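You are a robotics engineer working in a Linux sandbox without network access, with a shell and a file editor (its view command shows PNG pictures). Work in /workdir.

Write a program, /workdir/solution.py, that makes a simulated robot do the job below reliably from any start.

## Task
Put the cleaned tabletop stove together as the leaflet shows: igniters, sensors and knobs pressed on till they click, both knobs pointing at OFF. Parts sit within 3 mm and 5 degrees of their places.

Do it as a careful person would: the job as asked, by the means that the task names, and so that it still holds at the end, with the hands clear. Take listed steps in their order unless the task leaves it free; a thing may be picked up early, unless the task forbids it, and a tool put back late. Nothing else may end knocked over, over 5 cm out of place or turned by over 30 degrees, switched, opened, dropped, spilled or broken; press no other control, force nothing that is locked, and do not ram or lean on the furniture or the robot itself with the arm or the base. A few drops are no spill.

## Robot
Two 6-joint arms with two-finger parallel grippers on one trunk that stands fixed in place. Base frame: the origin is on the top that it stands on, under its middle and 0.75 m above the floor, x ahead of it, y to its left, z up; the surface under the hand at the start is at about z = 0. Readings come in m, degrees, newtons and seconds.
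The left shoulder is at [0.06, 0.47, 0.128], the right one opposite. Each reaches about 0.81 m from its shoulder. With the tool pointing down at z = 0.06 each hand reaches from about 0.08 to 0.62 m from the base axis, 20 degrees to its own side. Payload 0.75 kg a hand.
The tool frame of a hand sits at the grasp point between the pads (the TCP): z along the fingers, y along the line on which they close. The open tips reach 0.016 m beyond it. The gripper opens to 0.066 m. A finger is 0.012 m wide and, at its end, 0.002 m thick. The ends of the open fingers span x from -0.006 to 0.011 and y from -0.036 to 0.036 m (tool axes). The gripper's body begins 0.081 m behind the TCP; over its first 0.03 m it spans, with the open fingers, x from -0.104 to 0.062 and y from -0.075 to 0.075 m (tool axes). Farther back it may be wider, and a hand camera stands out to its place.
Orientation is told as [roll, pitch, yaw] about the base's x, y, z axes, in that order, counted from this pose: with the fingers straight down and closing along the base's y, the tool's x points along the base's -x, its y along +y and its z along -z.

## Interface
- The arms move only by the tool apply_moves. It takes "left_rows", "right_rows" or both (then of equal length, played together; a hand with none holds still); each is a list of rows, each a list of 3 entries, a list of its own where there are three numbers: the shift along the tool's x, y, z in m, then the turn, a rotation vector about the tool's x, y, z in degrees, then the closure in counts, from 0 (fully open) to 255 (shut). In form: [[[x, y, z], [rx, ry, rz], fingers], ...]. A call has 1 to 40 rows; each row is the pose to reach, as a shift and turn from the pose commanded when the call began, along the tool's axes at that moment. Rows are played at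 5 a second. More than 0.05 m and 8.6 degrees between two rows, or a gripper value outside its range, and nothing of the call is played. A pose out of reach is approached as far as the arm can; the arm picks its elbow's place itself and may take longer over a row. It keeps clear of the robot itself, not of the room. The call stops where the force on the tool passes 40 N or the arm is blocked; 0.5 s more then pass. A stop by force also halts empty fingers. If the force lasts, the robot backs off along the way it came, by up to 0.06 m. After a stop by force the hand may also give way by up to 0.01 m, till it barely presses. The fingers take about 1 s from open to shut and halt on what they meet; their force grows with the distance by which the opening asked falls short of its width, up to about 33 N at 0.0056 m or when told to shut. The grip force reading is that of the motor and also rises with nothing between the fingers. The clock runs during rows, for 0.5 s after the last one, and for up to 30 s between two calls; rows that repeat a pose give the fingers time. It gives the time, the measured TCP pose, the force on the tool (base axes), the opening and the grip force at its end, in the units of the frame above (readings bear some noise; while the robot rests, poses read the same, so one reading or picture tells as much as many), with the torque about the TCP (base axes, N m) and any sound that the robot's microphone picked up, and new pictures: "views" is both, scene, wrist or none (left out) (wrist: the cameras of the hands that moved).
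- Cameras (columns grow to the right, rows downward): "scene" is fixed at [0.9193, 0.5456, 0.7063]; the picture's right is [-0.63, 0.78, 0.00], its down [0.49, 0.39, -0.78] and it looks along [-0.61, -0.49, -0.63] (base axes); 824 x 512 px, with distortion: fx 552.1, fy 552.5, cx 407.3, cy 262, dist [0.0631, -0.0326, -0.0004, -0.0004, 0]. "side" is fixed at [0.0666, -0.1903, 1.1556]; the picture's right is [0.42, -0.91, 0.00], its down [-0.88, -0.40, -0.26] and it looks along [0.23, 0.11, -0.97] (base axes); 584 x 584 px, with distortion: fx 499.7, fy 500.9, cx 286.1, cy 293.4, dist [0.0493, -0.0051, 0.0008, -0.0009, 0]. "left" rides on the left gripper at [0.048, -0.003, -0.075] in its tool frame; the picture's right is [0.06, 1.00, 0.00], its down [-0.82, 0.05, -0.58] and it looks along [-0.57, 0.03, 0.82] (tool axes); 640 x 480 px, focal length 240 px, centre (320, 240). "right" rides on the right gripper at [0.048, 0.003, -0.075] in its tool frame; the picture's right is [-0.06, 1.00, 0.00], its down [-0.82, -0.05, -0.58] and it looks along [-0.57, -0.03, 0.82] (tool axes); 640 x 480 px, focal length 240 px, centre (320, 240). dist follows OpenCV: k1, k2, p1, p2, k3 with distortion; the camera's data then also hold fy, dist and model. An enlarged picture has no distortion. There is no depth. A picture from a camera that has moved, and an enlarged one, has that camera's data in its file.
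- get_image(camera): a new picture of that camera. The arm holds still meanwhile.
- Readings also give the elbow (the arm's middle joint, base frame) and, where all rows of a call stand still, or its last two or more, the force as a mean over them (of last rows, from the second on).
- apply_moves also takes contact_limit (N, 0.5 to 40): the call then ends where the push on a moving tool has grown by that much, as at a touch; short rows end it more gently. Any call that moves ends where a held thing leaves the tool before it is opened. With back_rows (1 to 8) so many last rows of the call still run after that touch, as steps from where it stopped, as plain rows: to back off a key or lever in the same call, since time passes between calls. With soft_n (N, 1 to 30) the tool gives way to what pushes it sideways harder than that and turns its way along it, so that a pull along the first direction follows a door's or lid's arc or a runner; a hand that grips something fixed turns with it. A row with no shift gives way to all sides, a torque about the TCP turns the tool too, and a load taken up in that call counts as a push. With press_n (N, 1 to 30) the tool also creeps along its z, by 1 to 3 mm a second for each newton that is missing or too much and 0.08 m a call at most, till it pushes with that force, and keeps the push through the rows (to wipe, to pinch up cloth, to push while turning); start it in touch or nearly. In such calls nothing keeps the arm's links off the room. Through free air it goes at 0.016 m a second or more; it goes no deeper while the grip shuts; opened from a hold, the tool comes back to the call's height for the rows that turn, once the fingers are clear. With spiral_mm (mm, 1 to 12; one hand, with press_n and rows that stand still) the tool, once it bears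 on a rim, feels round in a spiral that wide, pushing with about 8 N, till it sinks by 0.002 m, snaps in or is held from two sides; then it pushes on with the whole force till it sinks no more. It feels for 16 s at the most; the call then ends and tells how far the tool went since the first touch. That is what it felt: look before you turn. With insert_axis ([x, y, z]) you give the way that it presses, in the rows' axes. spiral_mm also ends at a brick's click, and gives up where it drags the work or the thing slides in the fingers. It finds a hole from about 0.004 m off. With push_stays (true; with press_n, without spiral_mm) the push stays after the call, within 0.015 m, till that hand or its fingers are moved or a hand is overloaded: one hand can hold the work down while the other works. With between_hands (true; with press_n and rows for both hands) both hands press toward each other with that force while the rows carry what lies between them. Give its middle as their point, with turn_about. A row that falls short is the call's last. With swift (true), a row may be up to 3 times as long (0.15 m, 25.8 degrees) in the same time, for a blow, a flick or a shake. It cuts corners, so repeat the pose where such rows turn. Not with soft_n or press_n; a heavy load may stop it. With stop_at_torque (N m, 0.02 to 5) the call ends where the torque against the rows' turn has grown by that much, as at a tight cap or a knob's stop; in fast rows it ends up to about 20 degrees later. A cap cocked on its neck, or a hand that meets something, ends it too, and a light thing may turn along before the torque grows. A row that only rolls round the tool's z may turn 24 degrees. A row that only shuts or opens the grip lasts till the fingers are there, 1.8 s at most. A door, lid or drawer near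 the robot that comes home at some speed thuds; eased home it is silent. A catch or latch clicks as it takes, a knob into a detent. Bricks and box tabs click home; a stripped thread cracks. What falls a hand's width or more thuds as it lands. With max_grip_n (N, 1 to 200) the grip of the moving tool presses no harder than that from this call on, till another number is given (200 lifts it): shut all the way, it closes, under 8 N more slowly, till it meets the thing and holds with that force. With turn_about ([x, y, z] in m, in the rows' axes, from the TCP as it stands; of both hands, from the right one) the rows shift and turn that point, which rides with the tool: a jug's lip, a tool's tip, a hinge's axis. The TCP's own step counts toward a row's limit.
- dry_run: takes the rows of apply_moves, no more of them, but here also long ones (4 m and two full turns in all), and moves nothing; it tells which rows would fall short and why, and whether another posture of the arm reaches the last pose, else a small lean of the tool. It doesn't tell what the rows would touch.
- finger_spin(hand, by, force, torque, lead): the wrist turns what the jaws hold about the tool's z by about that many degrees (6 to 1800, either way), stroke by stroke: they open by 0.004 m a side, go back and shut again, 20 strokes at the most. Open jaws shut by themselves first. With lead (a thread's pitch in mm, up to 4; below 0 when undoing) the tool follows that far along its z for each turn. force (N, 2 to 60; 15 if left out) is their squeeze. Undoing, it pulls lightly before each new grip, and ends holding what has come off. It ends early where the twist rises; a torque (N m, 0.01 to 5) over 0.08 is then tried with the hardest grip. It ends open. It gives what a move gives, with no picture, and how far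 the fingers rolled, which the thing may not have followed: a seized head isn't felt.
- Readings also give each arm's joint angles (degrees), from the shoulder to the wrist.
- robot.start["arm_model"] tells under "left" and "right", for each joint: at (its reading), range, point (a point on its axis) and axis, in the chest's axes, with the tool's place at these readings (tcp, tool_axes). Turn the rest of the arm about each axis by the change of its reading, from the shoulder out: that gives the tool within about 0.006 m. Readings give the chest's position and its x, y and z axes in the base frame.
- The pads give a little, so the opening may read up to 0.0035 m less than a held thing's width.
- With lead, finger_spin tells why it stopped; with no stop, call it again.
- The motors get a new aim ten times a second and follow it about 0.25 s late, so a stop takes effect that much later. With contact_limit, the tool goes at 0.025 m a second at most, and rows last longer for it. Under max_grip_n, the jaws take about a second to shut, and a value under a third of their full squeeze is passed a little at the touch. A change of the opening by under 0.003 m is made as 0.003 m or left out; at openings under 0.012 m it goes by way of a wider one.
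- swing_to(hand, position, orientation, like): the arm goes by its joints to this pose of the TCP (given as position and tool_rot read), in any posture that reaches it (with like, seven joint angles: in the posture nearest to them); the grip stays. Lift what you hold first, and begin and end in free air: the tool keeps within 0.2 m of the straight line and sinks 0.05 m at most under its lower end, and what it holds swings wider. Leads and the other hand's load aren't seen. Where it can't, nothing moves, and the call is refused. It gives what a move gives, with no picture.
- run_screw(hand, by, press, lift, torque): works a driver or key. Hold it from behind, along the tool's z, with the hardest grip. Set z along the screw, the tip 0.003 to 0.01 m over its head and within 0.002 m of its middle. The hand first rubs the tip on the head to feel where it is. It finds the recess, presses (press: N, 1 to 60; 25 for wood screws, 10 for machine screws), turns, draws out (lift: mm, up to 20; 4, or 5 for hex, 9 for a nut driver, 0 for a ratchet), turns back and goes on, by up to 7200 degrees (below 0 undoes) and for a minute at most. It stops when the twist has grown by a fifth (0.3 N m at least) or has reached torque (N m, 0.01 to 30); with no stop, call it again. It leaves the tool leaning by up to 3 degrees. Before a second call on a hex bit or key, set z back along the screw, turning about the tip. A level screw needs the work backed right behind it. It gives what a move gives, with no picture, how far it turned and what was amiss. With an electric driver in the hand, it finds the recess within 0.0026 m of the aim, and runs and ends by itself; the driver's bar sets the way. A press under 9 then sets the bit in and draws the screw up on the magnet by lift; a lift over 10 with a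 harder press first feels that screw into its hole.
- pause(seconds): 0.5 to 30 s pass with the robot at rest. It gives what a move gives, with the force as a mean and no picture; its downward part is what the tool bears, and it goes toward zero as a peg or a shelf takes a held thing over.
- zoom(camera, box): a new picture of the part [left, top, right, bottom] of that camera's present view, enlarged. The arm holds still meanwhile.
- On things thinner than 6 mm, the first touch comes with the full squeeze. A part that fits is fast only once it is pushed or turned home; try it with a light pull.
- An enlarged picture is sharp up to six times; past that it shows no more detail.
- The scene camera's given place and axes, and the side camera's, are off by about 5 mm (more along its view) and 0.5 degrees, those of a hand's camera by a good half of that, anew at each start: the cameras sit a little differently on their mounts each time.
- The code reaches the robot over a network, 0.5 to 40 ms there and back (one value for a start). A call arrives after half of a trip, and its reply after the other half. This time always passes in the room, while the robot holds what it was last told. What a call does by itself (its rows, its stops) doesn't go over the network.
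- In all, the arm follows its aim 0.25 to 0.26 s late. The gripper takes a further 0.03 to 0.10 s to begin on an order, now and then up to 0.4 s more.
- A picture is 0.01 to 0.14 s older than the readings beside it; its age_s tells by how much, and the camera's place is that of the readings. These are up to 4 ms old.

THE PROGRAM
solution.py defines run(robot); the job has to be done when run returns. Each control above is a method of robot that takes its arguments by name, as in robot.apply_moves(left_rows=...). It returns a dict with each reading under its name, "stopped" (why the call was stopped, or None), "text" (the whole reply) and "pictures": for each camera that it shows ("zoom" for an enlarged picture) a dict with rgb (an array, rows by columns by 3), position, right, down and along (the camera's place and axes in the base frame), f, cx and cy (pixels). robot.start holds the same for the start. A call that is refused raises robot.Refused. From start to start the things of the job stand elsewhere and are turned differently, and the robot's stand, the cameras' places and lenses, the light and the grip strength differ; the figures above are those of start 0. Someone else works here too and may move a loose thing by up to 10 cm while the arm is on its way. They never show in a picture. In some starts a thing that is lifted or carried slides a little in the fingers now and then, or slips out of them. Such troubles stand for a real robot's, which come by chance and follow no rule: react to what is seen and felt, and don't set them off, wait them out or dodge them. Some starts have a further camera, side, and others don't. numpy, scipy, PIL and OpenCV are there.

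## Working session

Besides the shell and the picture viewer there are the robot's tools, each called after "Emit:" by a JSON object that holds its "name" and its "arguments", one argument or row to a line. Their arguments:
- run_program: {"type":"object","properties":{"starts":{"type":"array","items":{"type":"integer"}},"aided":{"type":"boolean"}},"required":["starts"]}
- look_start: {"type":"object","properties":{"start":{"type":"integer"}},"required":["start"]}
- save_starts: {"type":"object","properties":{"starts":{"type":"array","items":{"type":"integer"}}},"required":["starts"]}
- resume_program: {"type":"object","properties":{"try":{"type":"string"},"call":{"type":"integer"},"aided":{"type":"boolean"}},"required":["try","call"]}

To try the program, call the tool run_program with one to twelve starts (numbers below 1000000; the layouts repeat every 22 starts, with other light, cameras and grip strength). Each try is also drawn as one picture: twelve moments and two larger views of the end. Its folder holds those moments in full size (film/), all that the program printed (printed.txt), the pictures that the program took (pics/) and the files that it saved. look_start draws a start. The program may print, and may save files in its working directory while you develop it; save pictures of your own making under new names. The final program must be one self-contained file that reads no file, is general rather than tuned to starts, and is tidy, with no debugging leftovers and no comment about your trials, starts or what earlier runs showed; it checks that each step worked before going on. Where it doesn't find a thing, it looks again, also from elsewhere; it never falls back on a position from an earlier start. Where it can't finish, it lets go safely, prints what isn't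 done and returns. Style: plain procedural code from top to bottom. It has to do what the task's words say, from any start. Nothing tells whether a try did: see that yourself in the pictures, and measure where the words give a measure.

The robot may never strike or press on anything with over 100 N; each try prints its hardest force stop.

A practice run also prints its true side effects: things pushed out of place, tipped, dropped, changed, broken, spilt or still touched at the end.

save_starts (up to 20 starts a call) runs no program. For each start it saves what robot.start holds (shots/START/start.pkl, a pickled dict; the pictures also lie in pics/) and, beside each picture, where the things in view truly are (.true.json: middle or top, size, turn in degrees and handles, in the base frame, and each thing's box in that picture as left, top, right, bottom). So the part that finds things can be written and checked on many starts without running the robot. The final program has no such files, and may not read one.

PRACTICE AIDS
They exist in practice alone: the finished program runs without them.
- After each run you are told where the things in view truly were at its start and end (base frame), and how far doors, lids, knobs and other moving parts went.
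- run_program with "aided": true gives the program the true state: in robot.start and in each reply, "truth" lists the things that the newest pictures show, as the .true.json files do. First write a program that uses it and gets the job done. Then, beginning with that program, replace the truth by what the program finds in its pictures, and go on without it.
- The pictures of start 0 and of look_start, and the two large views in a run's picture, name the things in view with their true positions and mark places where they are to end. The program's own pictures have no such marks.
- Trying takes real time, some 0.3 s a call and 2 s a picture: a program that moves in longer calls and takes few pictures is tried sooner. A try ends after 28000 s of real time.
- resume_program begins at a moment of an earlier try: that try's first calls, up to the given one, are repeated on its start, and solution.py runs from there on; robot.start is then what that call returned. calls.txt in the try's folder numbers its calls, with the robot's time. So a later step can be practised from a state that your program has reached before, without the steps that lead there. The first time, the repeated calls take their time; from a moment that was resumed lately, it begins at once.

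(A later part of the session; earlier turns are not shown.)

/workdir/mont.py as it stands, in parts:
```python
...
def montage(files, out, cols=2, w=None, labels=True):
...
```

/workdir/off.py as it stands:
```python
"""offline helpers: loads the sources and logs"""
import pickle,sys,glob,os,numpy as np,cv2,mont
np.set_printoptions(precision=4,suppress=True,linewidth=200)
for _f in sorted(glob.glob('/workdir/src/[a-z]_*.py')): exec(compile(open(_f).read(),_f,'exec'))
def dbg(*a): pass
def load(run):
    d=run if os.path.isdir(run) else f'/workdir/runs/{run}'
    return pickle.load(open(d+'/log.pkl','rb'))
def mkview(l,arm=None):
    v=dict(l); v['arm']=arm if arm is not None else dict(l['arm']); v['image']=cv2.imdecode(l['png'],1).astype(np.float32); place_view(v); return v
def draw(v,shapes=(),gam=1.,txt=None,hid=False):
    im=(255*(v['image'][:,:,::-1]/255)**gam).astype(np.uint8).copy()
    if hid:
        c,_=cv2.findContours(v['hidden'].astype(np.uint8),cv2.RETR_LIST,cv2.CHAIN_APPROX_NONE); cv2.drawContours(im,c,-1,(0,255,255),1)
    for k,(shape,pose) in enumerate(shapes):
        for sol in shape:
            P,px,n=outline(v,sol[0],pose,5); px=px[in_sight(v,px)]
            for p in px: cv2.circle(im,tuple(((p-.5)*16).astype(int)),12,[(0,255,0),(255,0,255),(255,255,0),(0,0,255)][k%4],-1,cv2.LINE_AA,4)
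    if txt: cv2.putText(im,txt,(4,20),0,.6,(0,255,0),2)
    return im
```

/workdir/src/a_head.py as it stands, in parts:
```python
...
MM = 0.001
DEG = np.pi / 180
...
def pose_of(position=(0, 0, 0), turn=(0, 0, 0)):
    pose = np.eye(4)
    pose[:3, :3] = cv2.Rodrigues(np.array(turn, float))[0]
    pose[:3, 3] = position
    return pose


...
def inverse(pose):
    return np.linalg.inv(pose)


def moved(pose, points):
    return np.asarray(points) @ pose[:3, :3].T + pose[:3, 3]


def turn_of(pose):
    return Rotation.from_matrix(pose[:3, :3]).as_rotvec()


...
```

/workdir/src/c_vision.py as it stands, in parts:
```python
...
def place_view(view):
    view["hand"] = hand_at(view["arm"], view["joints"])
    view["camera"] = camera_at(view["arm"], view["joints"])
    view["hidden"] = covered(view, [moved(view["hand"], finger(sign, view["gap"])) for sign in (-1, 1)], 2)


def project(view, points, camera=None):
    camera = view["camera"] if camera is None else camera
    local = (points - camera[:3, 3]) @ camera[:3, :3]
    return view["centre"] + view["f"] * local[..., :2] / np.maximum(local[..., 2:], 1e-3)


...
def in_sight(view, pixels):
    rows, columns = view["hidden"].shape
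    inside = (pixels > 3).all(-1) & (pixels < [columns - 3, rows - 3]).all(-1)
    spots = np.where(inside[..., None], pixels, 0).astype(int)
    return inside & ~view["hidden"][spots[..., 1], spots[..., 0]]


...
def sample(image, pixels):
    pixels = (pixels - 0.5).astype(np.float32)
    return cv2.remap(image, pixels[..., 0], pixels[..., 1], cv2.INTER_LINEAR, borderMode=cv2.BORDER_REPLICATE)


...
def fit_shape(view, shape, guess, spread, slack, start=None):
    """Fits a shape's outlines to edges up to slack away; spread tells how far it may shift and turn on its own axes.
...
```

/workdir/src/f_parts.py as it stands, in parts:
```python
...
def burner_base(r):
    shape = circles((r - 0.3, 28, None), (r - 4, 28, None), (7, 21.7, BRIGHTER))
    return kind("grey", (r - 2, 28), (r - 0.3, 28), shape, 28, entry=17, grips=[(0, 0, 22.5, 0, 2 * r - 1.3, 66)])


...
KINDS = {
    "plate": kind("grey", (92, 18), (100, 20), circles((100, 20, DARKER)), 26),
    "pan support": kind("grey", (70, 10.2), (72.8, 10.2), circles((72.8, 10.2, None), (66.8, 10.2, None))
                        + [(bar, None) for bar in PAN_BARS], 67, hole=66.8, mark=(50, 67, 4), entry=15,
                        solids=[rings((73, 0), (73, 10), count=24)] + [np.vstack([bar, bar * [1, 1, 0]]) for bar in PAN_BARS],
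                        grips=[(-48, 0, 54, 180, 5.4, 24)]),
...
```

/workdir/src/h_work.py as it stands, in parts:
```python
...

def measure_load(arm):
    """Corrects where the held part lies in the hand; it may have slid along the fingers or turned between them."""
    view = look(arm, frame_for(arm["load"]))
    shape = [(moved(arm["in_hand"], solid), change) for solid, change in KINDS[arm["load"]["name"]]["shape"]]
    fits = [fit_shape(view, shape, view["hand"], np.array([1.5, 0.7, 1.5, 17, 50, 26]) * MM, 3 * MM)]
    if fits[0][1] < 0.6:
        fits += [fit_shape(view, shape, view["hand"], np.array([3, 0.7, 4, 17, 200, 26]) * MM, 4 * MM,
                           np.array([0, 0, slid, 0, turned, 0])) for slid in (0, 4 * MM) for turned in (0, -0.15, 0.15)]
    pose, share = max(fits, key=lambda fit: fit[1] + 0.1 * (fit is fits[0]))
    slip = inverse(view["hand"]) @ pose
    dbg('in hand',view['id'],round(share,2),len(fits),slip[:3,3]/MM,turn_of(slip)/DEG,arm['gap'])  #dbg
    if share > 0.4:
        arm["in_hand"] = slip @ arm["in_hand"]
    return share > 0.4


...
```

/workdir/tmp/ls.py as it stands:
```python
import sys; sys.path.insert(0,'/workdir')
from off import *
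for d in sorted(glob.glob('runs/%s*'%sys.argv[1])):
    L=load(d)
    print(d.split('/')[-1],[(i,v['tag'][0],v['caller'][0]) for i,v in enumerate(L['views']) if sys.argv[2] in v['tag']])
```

```bash
cd /workdir && cat > tmp/zm.py <<'E'
import sys; sys.path.insert(0,'/workdir')
from off import *
def thing_pose(L,i):
    l=L['views'][i]; v=mkview(l)
    if l['load']: return v,l['load'],v['hand']@l['arm']['in_hand']
    nx=L['views'][min(i+1,len(L['views'])-1)]
    c=[t for t in nx['things'] if t['name']==l['tag'] and t['pose'] is not None]
    t=min(c,key=lambda t:np.linalg.norm((t['pose']-v['hand'])[:2,3])); return v,t['name'],t['pose']
def crop(v,P,part,S=460,m=.62):
    px=project(v,moved(P,part['solids'][0])); c=px.mean(0); h=int(np.ptp(px,axis=0).max()*m)+8; k=S/(2*h)
    w=dict(v); M=np.array([[k,0,k*(h-c[0]+.5)-.5],[0,k,k*(h-c[1]+.5)-.5]]); w.update(image=cv2.warpAffine(v['image'],M,(S,S),flags=cv2.INTER_CUBIC).clip(0,255),f=v['f']*k,centre=(v['centre']-c+h)*k); place_view(w); return w
if __name__=='__main__':
    ims=[]
    for a in sys.argv[2:]:
        r,s,i=a.split('/'); L=load('%s_start%s'%(r,s)); v,n,P=thing_pose(L,int(i)); w=crop(v,P,KINDS[n])
        ims.append(draw(w,[(KINDS[n]['shape'],P)] if sys.argv[1]=='1' else [],1,a))
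    mont.montage(ims,'tmp/a.png',4,460)
E
python3 tmp/zm.py 0 020/1/50 020/1/51 020/1/52 020/1/58 020/4/47 020/4/48 020/4/49 020/4/50 020/4/51 020/4/52 020/4/53 020/4/54
```

```text
(no output)
```

View /workdir/tmp/a.png

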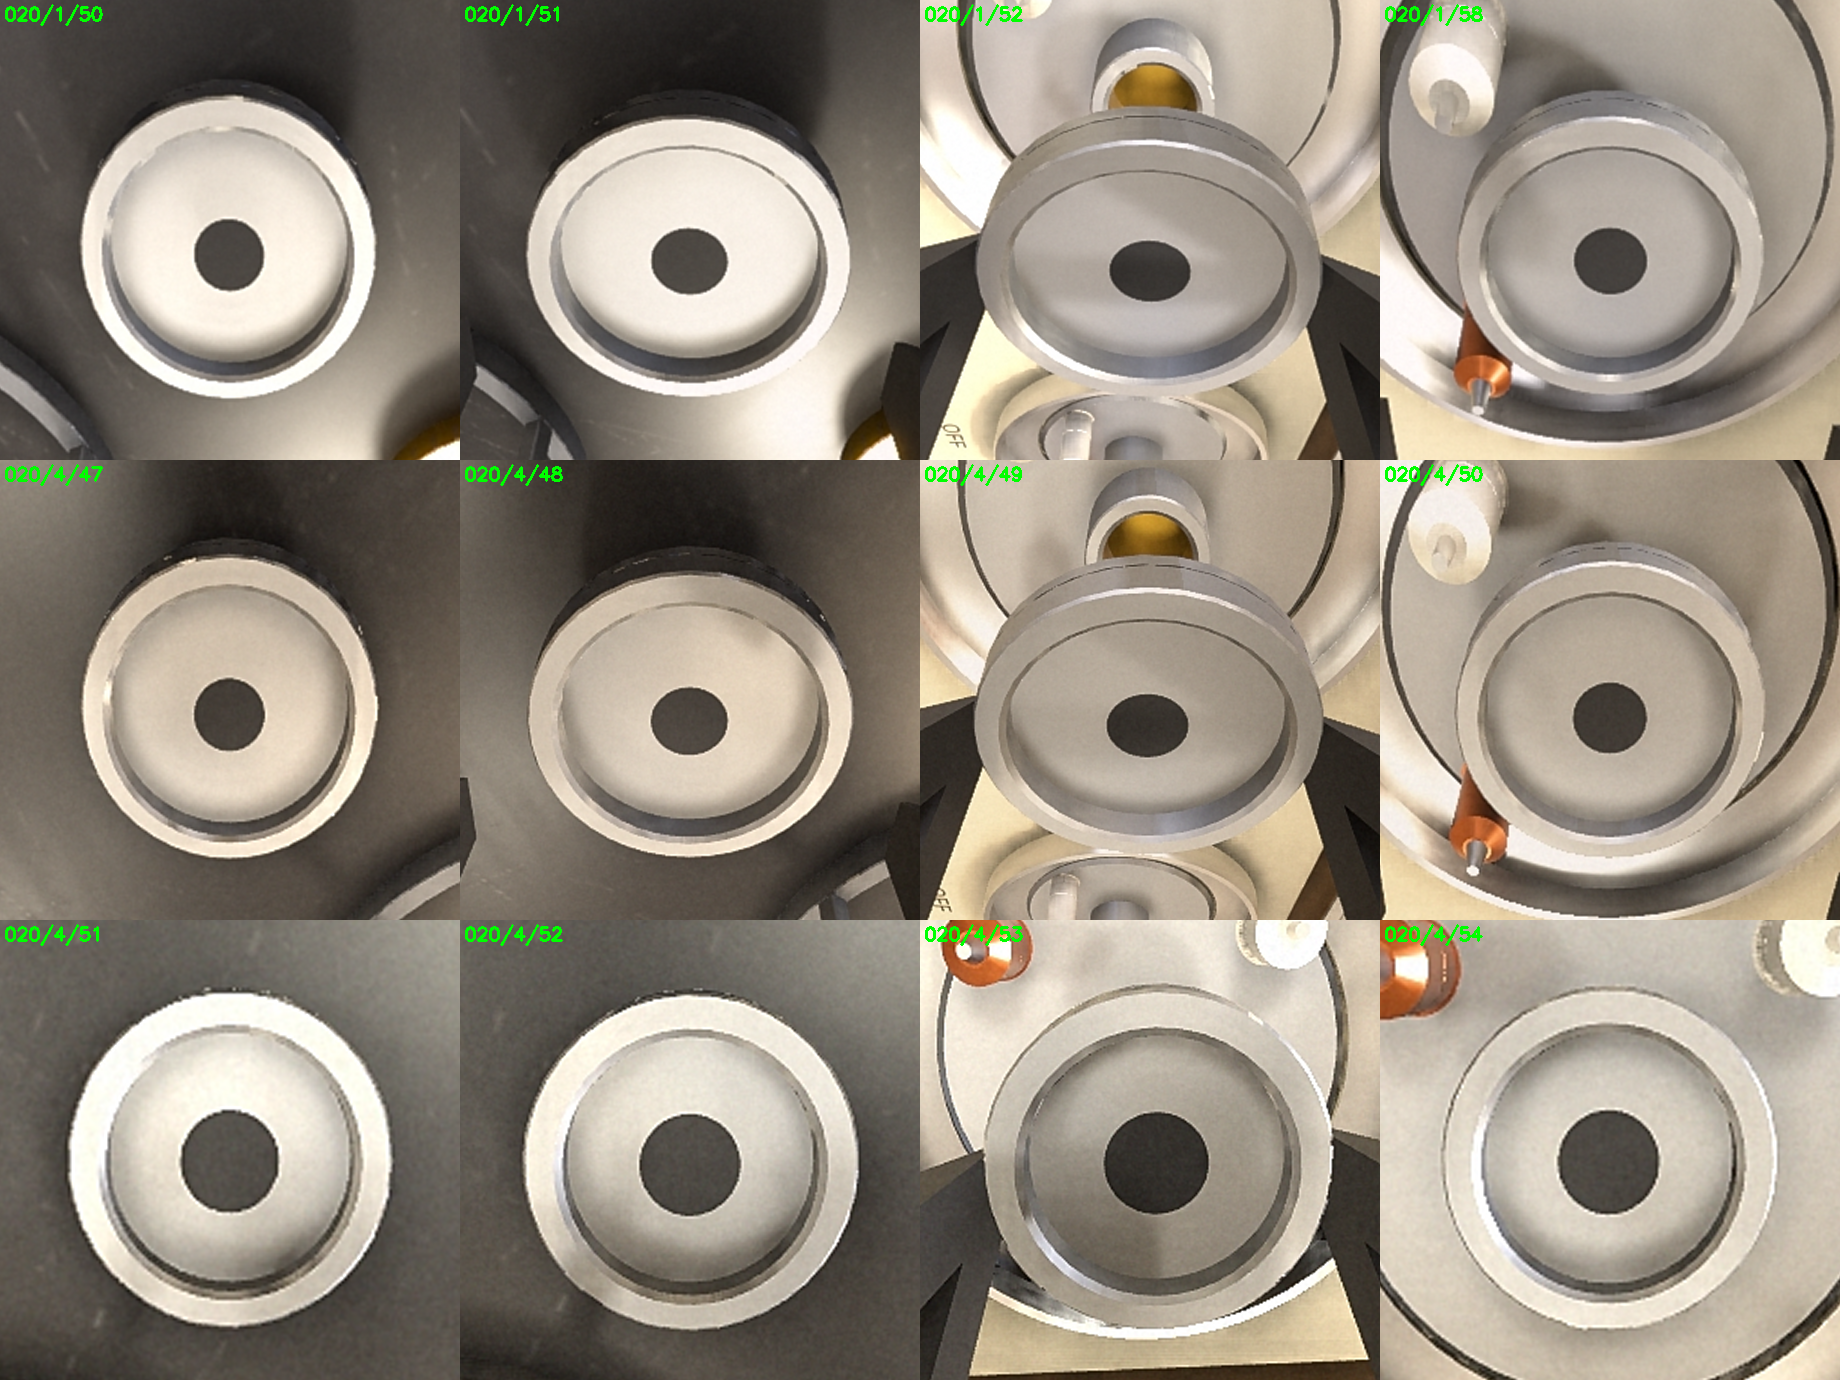

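```bash
cd /workdir && cat > tmp/pol.py <<'E'
import sys; sys.path.insert(0,'/workdir'); sys.path.insert(0,'/workdir/tmp')
from off import *
from zm import thing_pose
name=sys.argv[1]; z=float(sys.argv[2]); r0,r1=float(sys.argv[3]),float(sys.argv[4]); anchor=eval(sys.argv[5])
acc={}
for d in sorted(glob.glob('runs/020*')):
    L=load(d); V=L['views']
    for i,l in enumerate(V):
        if l['tag']!=name: continue
        k='m' if l['caller']=='measure_load' and V[i-1]['caller']=='take' else 't' if l['caller']=='take' and i+1<len(V) and V[i+1]['caller']=='measure_load' else None
        if not k: continue
        v,n,P=thing_pose(L,i)
        P,sh=fit_shape(v,anchor,P,[2*MM,2*MM,1e-6,1e-6,1e-6,1e-6],2.5*MM)
        c=moved(inverse(P),v['camera'][:3,3]); a=np.arctan2(c[1],c[0])+np.arange(0,360,1)*DEG; rr=np.arange(r0,r1,.025)*MM
        pts=np.stack(np.broadcast_arrays(rr[None]*np.cos(a)[:,None],rr[None]*np.sin(a)[:,None],z*MM),-1)
        px=project(v,moved(P,pts)); im=sample(v['image'],px); g=np.linalg.norm(gaussian_filter1d(im,5,axis=1,order=1),axis=2); g=g/(g+1.0)
        acc.setdefault(k,[]).append(g*in_sight(v,px))
out=[]
for k in acc:
    g=np.mean(acc[k],0); im=cv2.cvtColor((255*g/g.max()).astype(np.uint8),cv2.COLOR_GRAY2BGR)
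    for r in range(int(r0)+1,int(r1)+1): x=int((r-r0)/.025); cv2.line(im,(x,0),(x,8),(0,255,0)); cv2.line(im,(x,176),(x,184),(0,255,0)); cv2.putText(im,str(r),(x-8,22),0,.4,(0,255,0))
    out.append(im)
cv2.imwrite(sys.argv[6] if len(sys.argv)>6 else 'tmp/a.png',np.vstack(out))
E
python3 tmp/pol.py 'large burner base' 28 18 33 'circles((7,21.7,BRIGHTER))' tmp/a1.png; python3 tmp/pol.py 'large burner base' 21.7 4 10 'circles((7,21.7,BRIGHTER))' tmp/a2.png;python3 tmp/pol.py 'small burner base' 28 12 27 'circles((7,21.7,BRIGHTER))' tmp/a3.png; python3 -c "
import cv2,numpy as np
cv2.imwrite('tmp/a.png',np.hstack([cv2.imread('tmp/a%d.png'%k) for k in (1,2,3)]))"
```

```text
(no output)
```

View /workdir/tmp/a.png

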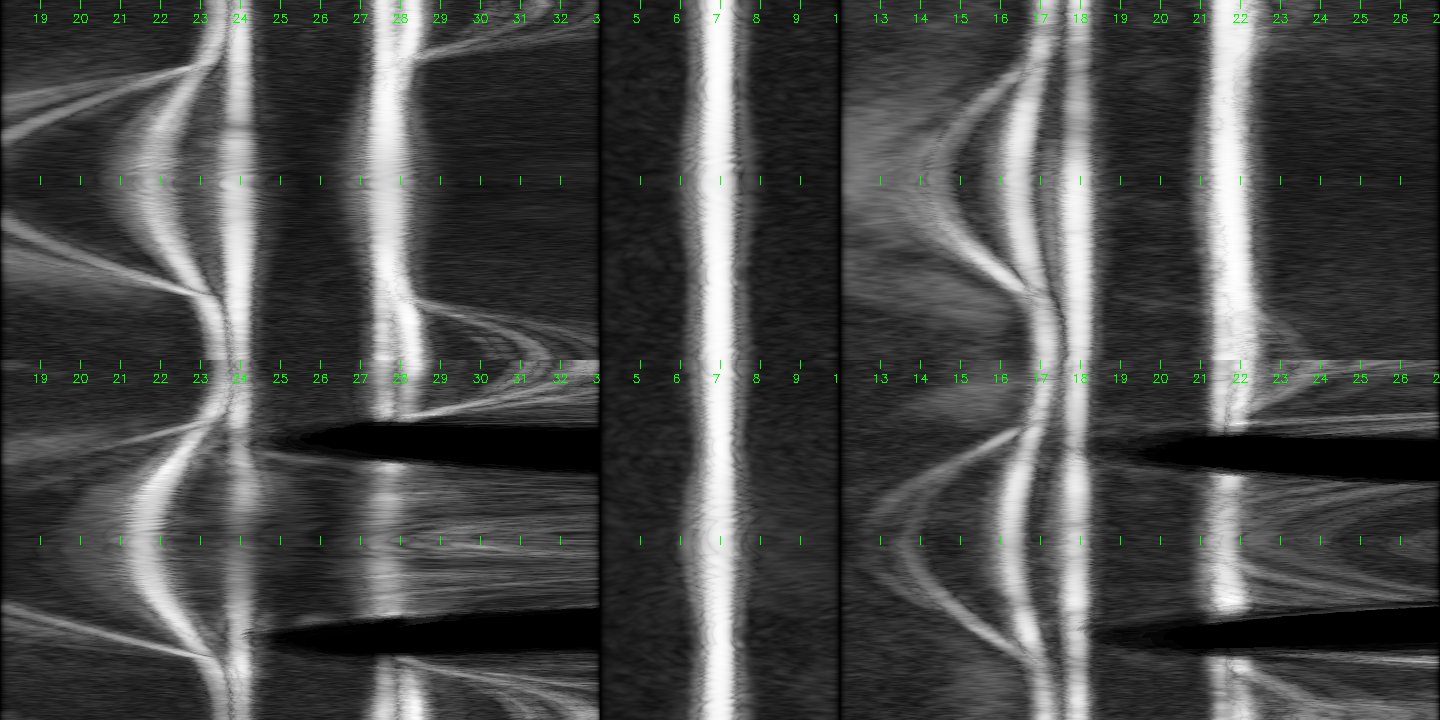

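```bash
cd /workdir && sed -i 's/shape = circles((r - 0.3, 28, None), (r - 4, 28, None), (7, 21.7, BRIGHTER))/shape = circles((r - 0.3, 28, None), (r - 5, 26.5, None), (7, 21.7, BRIGHTER))/' src/f_parts.py && cat > tmp/zs.py <<'E'
import sys; sys.path.insert(0,'/workdir'); sys.path.insert(0,'/workdir/tmp')
from off import *
import collections
Z=np.arange(-4,7,1.); res=collections.defaultdict(list)
for d in sorted(glob.glob('runs/%s*'%sys.argv[1])):
    L=load(d); V=L['views']
    for i,l in enumerate(V):
        if not(l['caller']=='measure_load' and V[i-1]['caller']=='take'): continue
        if len(sys.argv)>2 and not any(k in l['tag'] for k in sys.argv[2].split(',')): continue
        v=mkview(l); shape=[(moved(l['arm']['in_hand'],s),c) for s,c in KINDS[l['load']]['shape']]
        sh=[];xs=[]
        for z in Z:
            g=v['hand']@pose_of((-.5*z*MM,0,z*MM))
            P,s=fit_shape(v,shape,g,np.array([1.5,.7,.01,17,35,26])*MM,2*MM); sh.append(s); xs.append((inverse(v['hand'])@P))
        k=int(np.argmax(sh)); a=xs[4]
        res[l['load']].append((d.split('start')[1],i,np.array(sh),a[:3,3]/MM,turn_of(a)/DEG))
for n,r in res.items():
    S=np.array([x[2] for x in r]); print('%-18s'%n,S.mean(0).round(2),'best z',[int(Z[np.argmax(x[2])]) for x in r]); X=np.array([np.r_[x[3][:2],x[4]] for x in r]); print('     at z=0: x,y,rx,ry,rz',X.mean(0).round(1),'±',X.std(0).round(1),'gain',np.array([x[2].max()-x[2][4] for x in r]).round(2))
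pickle.dump(dict(res),open('tmp/zs.pkl','wb'))
E
time python3 tmp/zs.py 020
```

```text
flame sensor       [0.52 0.58 0.69 0.73 0.76 0.75 0.75 0.76 0.7  0.63 0.57] best z [-1, 4, 0, 3, 4, -1, 1, -1, 2, 6, 0, 2, 2, -1, 0, -2, -1, 1, 3, -2, 4]
     at z=0: x,y,rx,ry,rz [ 0.2  0.2  0.2 -1.1 -0.1] ± [1.2 0.7 0.7 1.5 0.2] gain [0.   0.06 0.   0.07 0.05 0.   0.03 0.03 0.01 0.09 0.   0.06 0.01 0.   0.   0.   0.   0.01 0.25 0.   0.06]
igniter            [0.51 0.55 0.59 0.66 0.71 0.74 0.75 0.74 0.72 0.66 0.6 ] best z [0, 2, 0, 1, 0, 0, 0, 1, 2, 3, 0, -1, -3, 1, 0, 2, 2, 3, 4, 0]
     at z=0: x,y,rx,ry,rz [ 0.2  0.1  0.2 -0.6 -0.1] ± [0.6 0.7 0.6 0.8 0.2] gain [0.   0.04 0.   0.04 0.   0.   0.   0.04 0.39 0.28 0.   0.05 0.13 0.01 0.   0.01 0.03 0.07 0.06 0.  ]
drip ring          [0.39 0.48 0.54 0.6  0.58 0.61 0.64 0.6  0.49 0.44 0.37] best z [2, 4, 3, 4, -2, 0, -1, -1, -1, 1, 2, 1, 5, -2, -2, 3, -1, 3, 2, 3]
     at z=0: x,y,rx,ry,rz [-0.5 -0.1 -0.   0.  -0.2] ± [1.  0.6 0.6 1.6 0.6] gain [0.37 0.28 0.12 0.19 0.1  0.   0.01 0.35 0.16 0.09 0.2  0.35 0.13 0.19 0.07 0.06 0.06 0.22 0.14 0.19]
large burner base  [0.62 0.64 0.75 0.8  0.81 0.78 0.67 0.6  0.54 0.49 0.47] best z [0, 0, 0, -2, 1, 0, 1, 0, 0, -4]
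     at z=0: x,y,rx,ry,rz [-0.5  0.   0.4 -0.1 -0.5] ± [0.5 0.8 0.4 1.  0.5] gain [0.   0.   0.   0.01 0.   0.   0.   0.   0.   0.17]
small burner base  [0.63 0.68 0.72 0.8  0.83 0.83 0.77 0.6  0.51 0.49 0.43] best z [1, 1, -1, 0, 1, 1, 1, -1, 0]
     at z=0: x,y,rx,ry,rz [ 0.4  0.2  0.  -1.8 -0.2] ± [0.5 0.8 0.5 1.9 0.2] gain [0.03 0.02 0.   0.   0.01 0.01 0.01 0.01 0.  ]
large flame ring   [0.6  0.65 0.69 0.75 0.83 0.84 0.78 0.69 0.62 0.57 0.53] best z [1, 0, 1, 1, 1, 0, 1, 1, 0]
     at z=0: x,y,rx,ry,rz [-0.2  0.2  0.2  0.2 -0. ] ± [0.6 0.4 0.2 0.5 0.3] gain [0.01 0.   0.   0.02 0.01 0.   0.01 0.01 0.  ]
small flame ring   [0.53 0.59 0.6  0.57 0.6  0.63 0.63 0.61 0.56 0.48 0.44] best z [3, 1, 1, 3, 3, 1, -2, -2, -2]
     at z=0: x,y,rx,ry,rz [ 0.1  0.4 -0.8 -0.2  0.1] ± [0.4 0.8 1.  1.4 0.2] gain [0.14 0.07 0.03 0.04 0.06 0.01 0.04 0.07 0.09]
large burner cap   [0.58 0.62 0.68 0.81 0.89 0.93 0.83 0.69 0.65 0.56 0.49] best z [0, 0, 0, 1, 0, 1, 1, 1, 4]
     at z=0: x,y,rx,ry,rz [-0.1 -0.1  0.1  0.   0.1] ± [0.2 0.3 0.2 1.4 0.6] gain [0.   0.   0.   0.03 0.   0.01 0.1  0.09 0.53]
small burner cap   [0.64 0.68 0.77 0.88 0.93 0.96 0.89 0.82 0.73 0.67 0.56] best z [1, 1, 1, 1, 1, 1, 1, 0, 1]
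     at z=0: x,y,rx,ry,rz [ 0.3  0.2 -0.1  0.4 -0.4] ± [0.4 0.7 0.2 0.5 0.6] gain [0.04 0.02 0.01 0.03 0.07 0.   0.04 0.   0.02]
pan support        [0.39 0.42 0.47 0.59 0.73 0.63 0.5  0.46 0.43 0.38 0.37] best z [0, 0, 0, 0, 1, 0, 1, 0, 1, 0, 0, 0, 0, 0, 0, 0, 4, 0]
     at z=0: x,y,rx,ry,rz [-0.1 -0.1 -0.2 -0.6 -0. ] ± [0.4 0.7 0.3 0.9 0.2] gain [0.   0.   0.   0.   0.01 0.   0.01 0.   0.09 0.   0.   0.   0.   0.   0.   0.   0.   0.  ]
bezel              [0.62 0.68 0.73 0.78 0.79 0.81 0.83 0.74 0.61 0.55 0.52] best z [1, 1, 2, 2, 0, 5, 2, 0, 2, 1, 2, 2, 2, 1, 2, 0]
     at z=0: x,y,rx,ry,rz [-0.1 -0.   0.1 -1.1  0.1] ± [1.1 0.7 0.2 2.7 0.2] gain [0.06 0.14 0.04 0.01 0.   0.11 0.43 0.   0.01 0.03 0.06 0.05 0.05 0.12 0.01 0.  ]
knob               [0.57 0.61 0.7  0.82 0.88 0.9  0.88 0.81 0.75 0.72 0.67] best z [1, 0, 3, 1, 0, 0, 1, 1, 0, 1, 1, 1, -1, 0, 1, 1]
     at z=0: x,y,rx,ry,rz [-0.1 -0.   0.1 -0.3  0. ] ± [1.  0.7 0.2 0.7 0.3] gain [0.02 0.   0.31 0.01 0.   0.   0.01 0.01 0.   0.02 0.03 0.03 0.   0.   0.05 0.06]
real	0m16.626s
user	0m16.689s
sys	0m0.120s
```

```bash
cd /workdir && python3 - <<'E'
import pickle,numpy as np
np.set_printoptions(precision=2,suppress=True,linewidth=200)
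r=pickle.load(open('tmp/zs.pkl','rb'))
for n,v in r.items():
    if n=='drip ring': continue
    for s,i,sh,t,a in v:
        if sh.max()-sh[4]>.1 or abs(t[0])>1.5 or abs(a[1])>3.5: print(s,i,n,sh,t[:2],a)
E
python3 tmp/pol.py 'small flame ring' 16 7 25 'circles((21.7,16,LESS_YELLOW))' tmp/a1.png; python3 tmp/pol.py 'large flame ring' 16 13 31 'circles((27.7,16,LESS_YELLOW))' tmp/a2.png; python3 tmp/pol.py 'bezel' 8 6 24 'KINDS["bezel"]["shape"]' tmp/a3.png; python3 -c "
import cv2,numpy as np
cv2.imwrite('tmp/a.png',np.hstack([cv2.imread('tmp/a%d.png'%k) for k in (1,2,3)]))"
```

```text
1 25 flame sensor [0.62 0.62 0.69 0.8  0.8  0.8  0.79 0.8  0.75 0.61 0.46] [-1.58 -0.96] [ 0.55 -0.25 -0.41]
13 26 flame sensor [0.46 0.54 0.56 0.54 0.55 0.54 0.55 0.56 0.6  0.57 0.51] [-1.48 -0.51] [ 0.46 -4.62  0.13]
16 28 flame sensor [0.36 0.38 0.69 0.7  0.69 0.71 0.65 0.64 0.62 0.64 0.6 ] [-0.91 -1.17] [ 2.93 -4.03 -0.26]
2 27 flame sensor [0.59 0.66 0.78 0.88 0.85 0.86 0.85 0.85 0.7  0.65 0.58] [1.59 0.53] [-0.24  0.26  0.23]
2 31 flame sensor [0.62 0.5  0.75 0.76 0.76 0.75 0.78 0.74 0.65 0.55 0.54] [1.62 0.71] [ 0.36 -0.15  0.02]
3 26 flame sensor [0.49 0.49 0.49 0.5  0.5  0.45 0.5  0.46 0.51 0.53 0.59] [-1.57 -0.63] [ 0.4  -5.15  0.08]
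3 30 flame sensor [0.55 0.57 0.65 0.66 0.76 0.75 0.76 0.74 0.71 0.69 0.62] [-1.62 -0.73] [ 0.04 -0.93 -0.05]
5 26 flame sensor [0.41 0.6  0.62 0.82 0.82 0.8  0.8  0.72 0.57 0.57 0.45] [1.64 0.62] [ 0.08 -0.74 -0.16]
7 30 flame sensor [0.51 0.56 0.75 0.46 0.64 0.47 0.46 0.89 0.79 0.76 0.61] [ 1.85 -0.2 ] [-0.89 -0.13  0.03]
3 34 igniter [0.38 0.35 0.36 0.31 0.31 0.68 0.7  0.68 0.66 0.64 0.65] [-0.29 -0.73] [ 0.96  1.94 -0.36]
3 39 igniter [0.66 0.69 0.68 0.66 0.54 0.8  0.8  0.81 0.81 0.81 0.69] [-0.04 -0.49] [ 1.96 -0.18 -0.88]
5 42 igniter [0.66 0.7  0.6  0.62 0.57 0.58 0.64 0.59 0.6  0.56 0.52] [ 0.18 -0.57] [ 0.55 -0.66 -0.46]
9 52 large burner base [0.52 0.32 0.36 0.34 0.34 0.34 0.36 0.33 0.31 0.32 0.33] [-0.93 -2.07] [ 0.37  2.23 -0.66]
4 53 small burner base [0.63 0.67 0.72 0.8  0.83 0.84 0.72 0.49 0.45 0.43 0.42] [0.96 0.88] [-0.22 -4.93 -0.16]
7 55 small burner base [0.61 0.63 0.68 0.75 0.8  0.75 0.73 0.58 0.42 0.36 0.33] [ 0.29 -0.11] [ 0.15 -4.34 -0.  ]
1 69 small flame ring [0.44 0.49 0.49 0.49 0.48 0.51 0.55 0.62 0.6  0.5  0.39] [ 0.5  -0.92] [-0.22  0.81 -0.21]
5 77 large burner cap [0.66 0.62 0.63 0.68 0.8  0.9  0.85 0.58 0.56 0.49 0.32] [-0.11 -0.65] [-0.2   2.82 -0.42]
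7 67 large burner cap [0.39 0.41 0.41 0.43 0.45 0.72 0.86 0.97 0.99 0.84 0.61] [0.24 0.11] [ 0.07 -2.86 -0.08]
5 85 pan support [0.21 0.23 0.33 0.33 0.49 0.44 0.46 0.29 0.28 0.27 0.29] [-0.64 -0.92] [-0.19 -3.91 -0.16]
1 93 bezel [0.62 0.68 0.76 0.82 0.82 0.95 0.95 0.85 0.7  0.57 0.54] [ 0.32 -1.06] [ 0.38  0.32 -0.23]
13 90 bezel [0.52 0.53 0.54 0.57 0.58 0.56 0.53 0.53 0.32 0.22 0.33] [-1.27 -0.45] [ 0.15 -6.1   0.25]
13 94 bezel [0.46 0.52 0.54 0.56 0.53 0.52 0.48 0.26 0.33 0.64 0.6 ] [-1.57 -0.4 ] [ 0.43 -6.95  0.05]
3 91 bezel [0.5  0.51 0.57 0.56 0.54 0.55 0.97 0.93 0.55 0.44 0.63] [-1.75 -0.84] [ 0.41 -3.78  0.05]
3 95 bezel [0.46 0.49 0.53 0.54 0.57 0.55 0.53 0.52 0.52 0.48 0.38] [-1.68 -0.84] [ 0.26 -5.6  -0.01]
5 97 bezel [0.69 0.75 0.79 0.83 0.84 0.87 0.88 0.83 0.78 0.68 0.56] [2.17 0.64] [-0.33  0.53  0.02]
6 89 bezel [0.68 0.78 0.81 0.83 0.85 0.97 0.94 0.85 0.63 0.54 0.51] [0.78 0.98] [ 0.22  0.49 -0.03]
7 83 bezel [0.64 0.73 0.77 0.87 0.93 0.93 0.94 0.93 0.85 0.71 0.72] [-1.54 -0.13] [-0.26  0.92  0.18]
11 90 knob [0.45 0.5  0.53 0.57 0.61 0.7  0.83 0.92 0.9  0.89 0.81] [ 0.97 -0.11] [ 0.04 -2.77  0.3 ]
13 102 knob [0.63 0.61 0.69 0.86 0.91 0.91 0.88 0.82 0.78 0.7  0.7 ] [-1.99 -0.53] [-0.08 -0.27 -0.03]
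3 99 knob [0.28 0.61 0.61 0.74 0.91 0.92 0.88 0.85 0.87 0.87 0.8 ] [-2.9  -0.88] [ 0.45 -0.25 -0.43]
```

View /workdir/tmp/a.png

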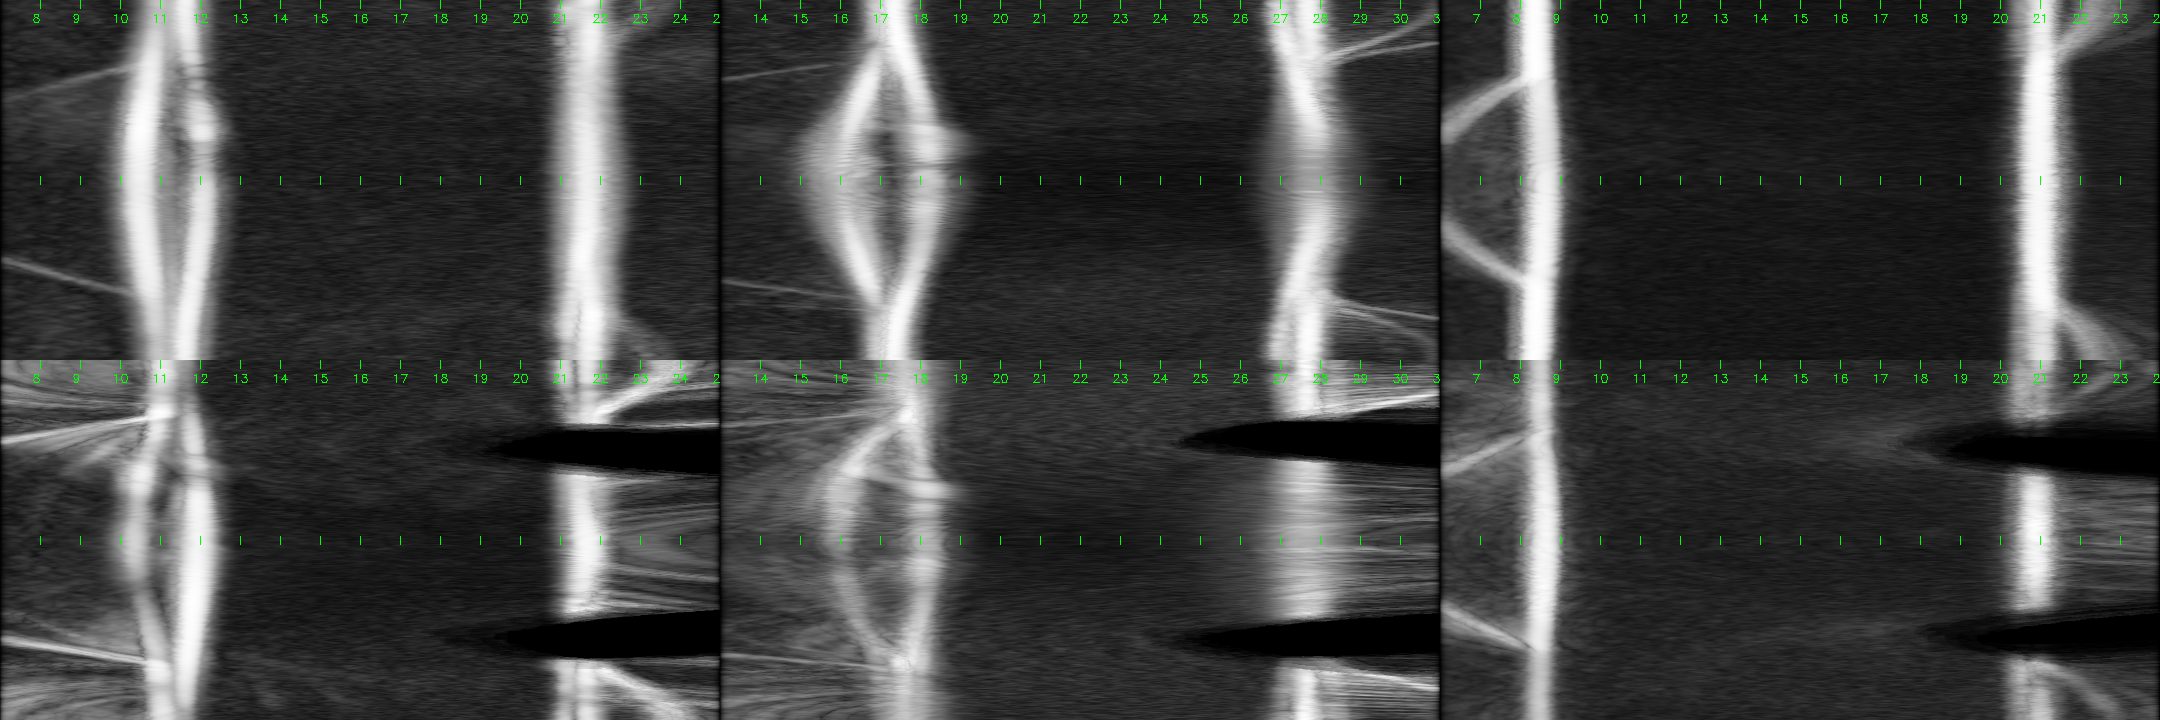

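```bash
cd /workdir && python3 tmp/pol.py 'drip ring' 15 58 70 'KINDS["drip ring"]["shape"]' tmp/a1.png; python3 tmp/pol.py 'drip ring' 3 42 58 'KINDS["drip ring"]["shape"]' tmp/a2.png;  python3 -c "
import cv2,numpy as np
cv2.imwrite('tmp/b.png',np.hstack([cv2.imread('tmp/a%d.png'%k) for k in (1,2)]))"; python3 tmp/ls.py 020 'drip' | head -4; python3 tmp/zm.py 0 020/4/40 020/4/41 020/4/44 020/4/45 020/3/34 020/3/39 020/3/26 020/7/30
```

```text
020_start1 [(39, 'd', 't'), (40, 'd', 't'), (41, 'd', 's'), (42, 'd', 't'), (43, 'd', 't'), (44, 'd', 'm'), (45, 'd', 'c'), (46, 'd', 't'), (47, 'd', 't'), (48, 'd', 'm'), (49, 'd', 'c')]
020_start11 [(40, 'd', 't'), (41, 'd', 't'), (42, 'd', 'm'), (43, 'd', 'c'), (44, 'd', 't'), (45, 'd', 't'), (46, 'd', 'm'), (47, 'd', 'c')]
020_start13 [(40, 'd', 't'), (41, 'd', 't'), (42, 'd', 'm'), (43, 'd', 'c'), (44, 'd', 't'), (45, 'd', 't'), (46, 'd', 'm'), (47, 'd', 'c')]
020_start16 []
```

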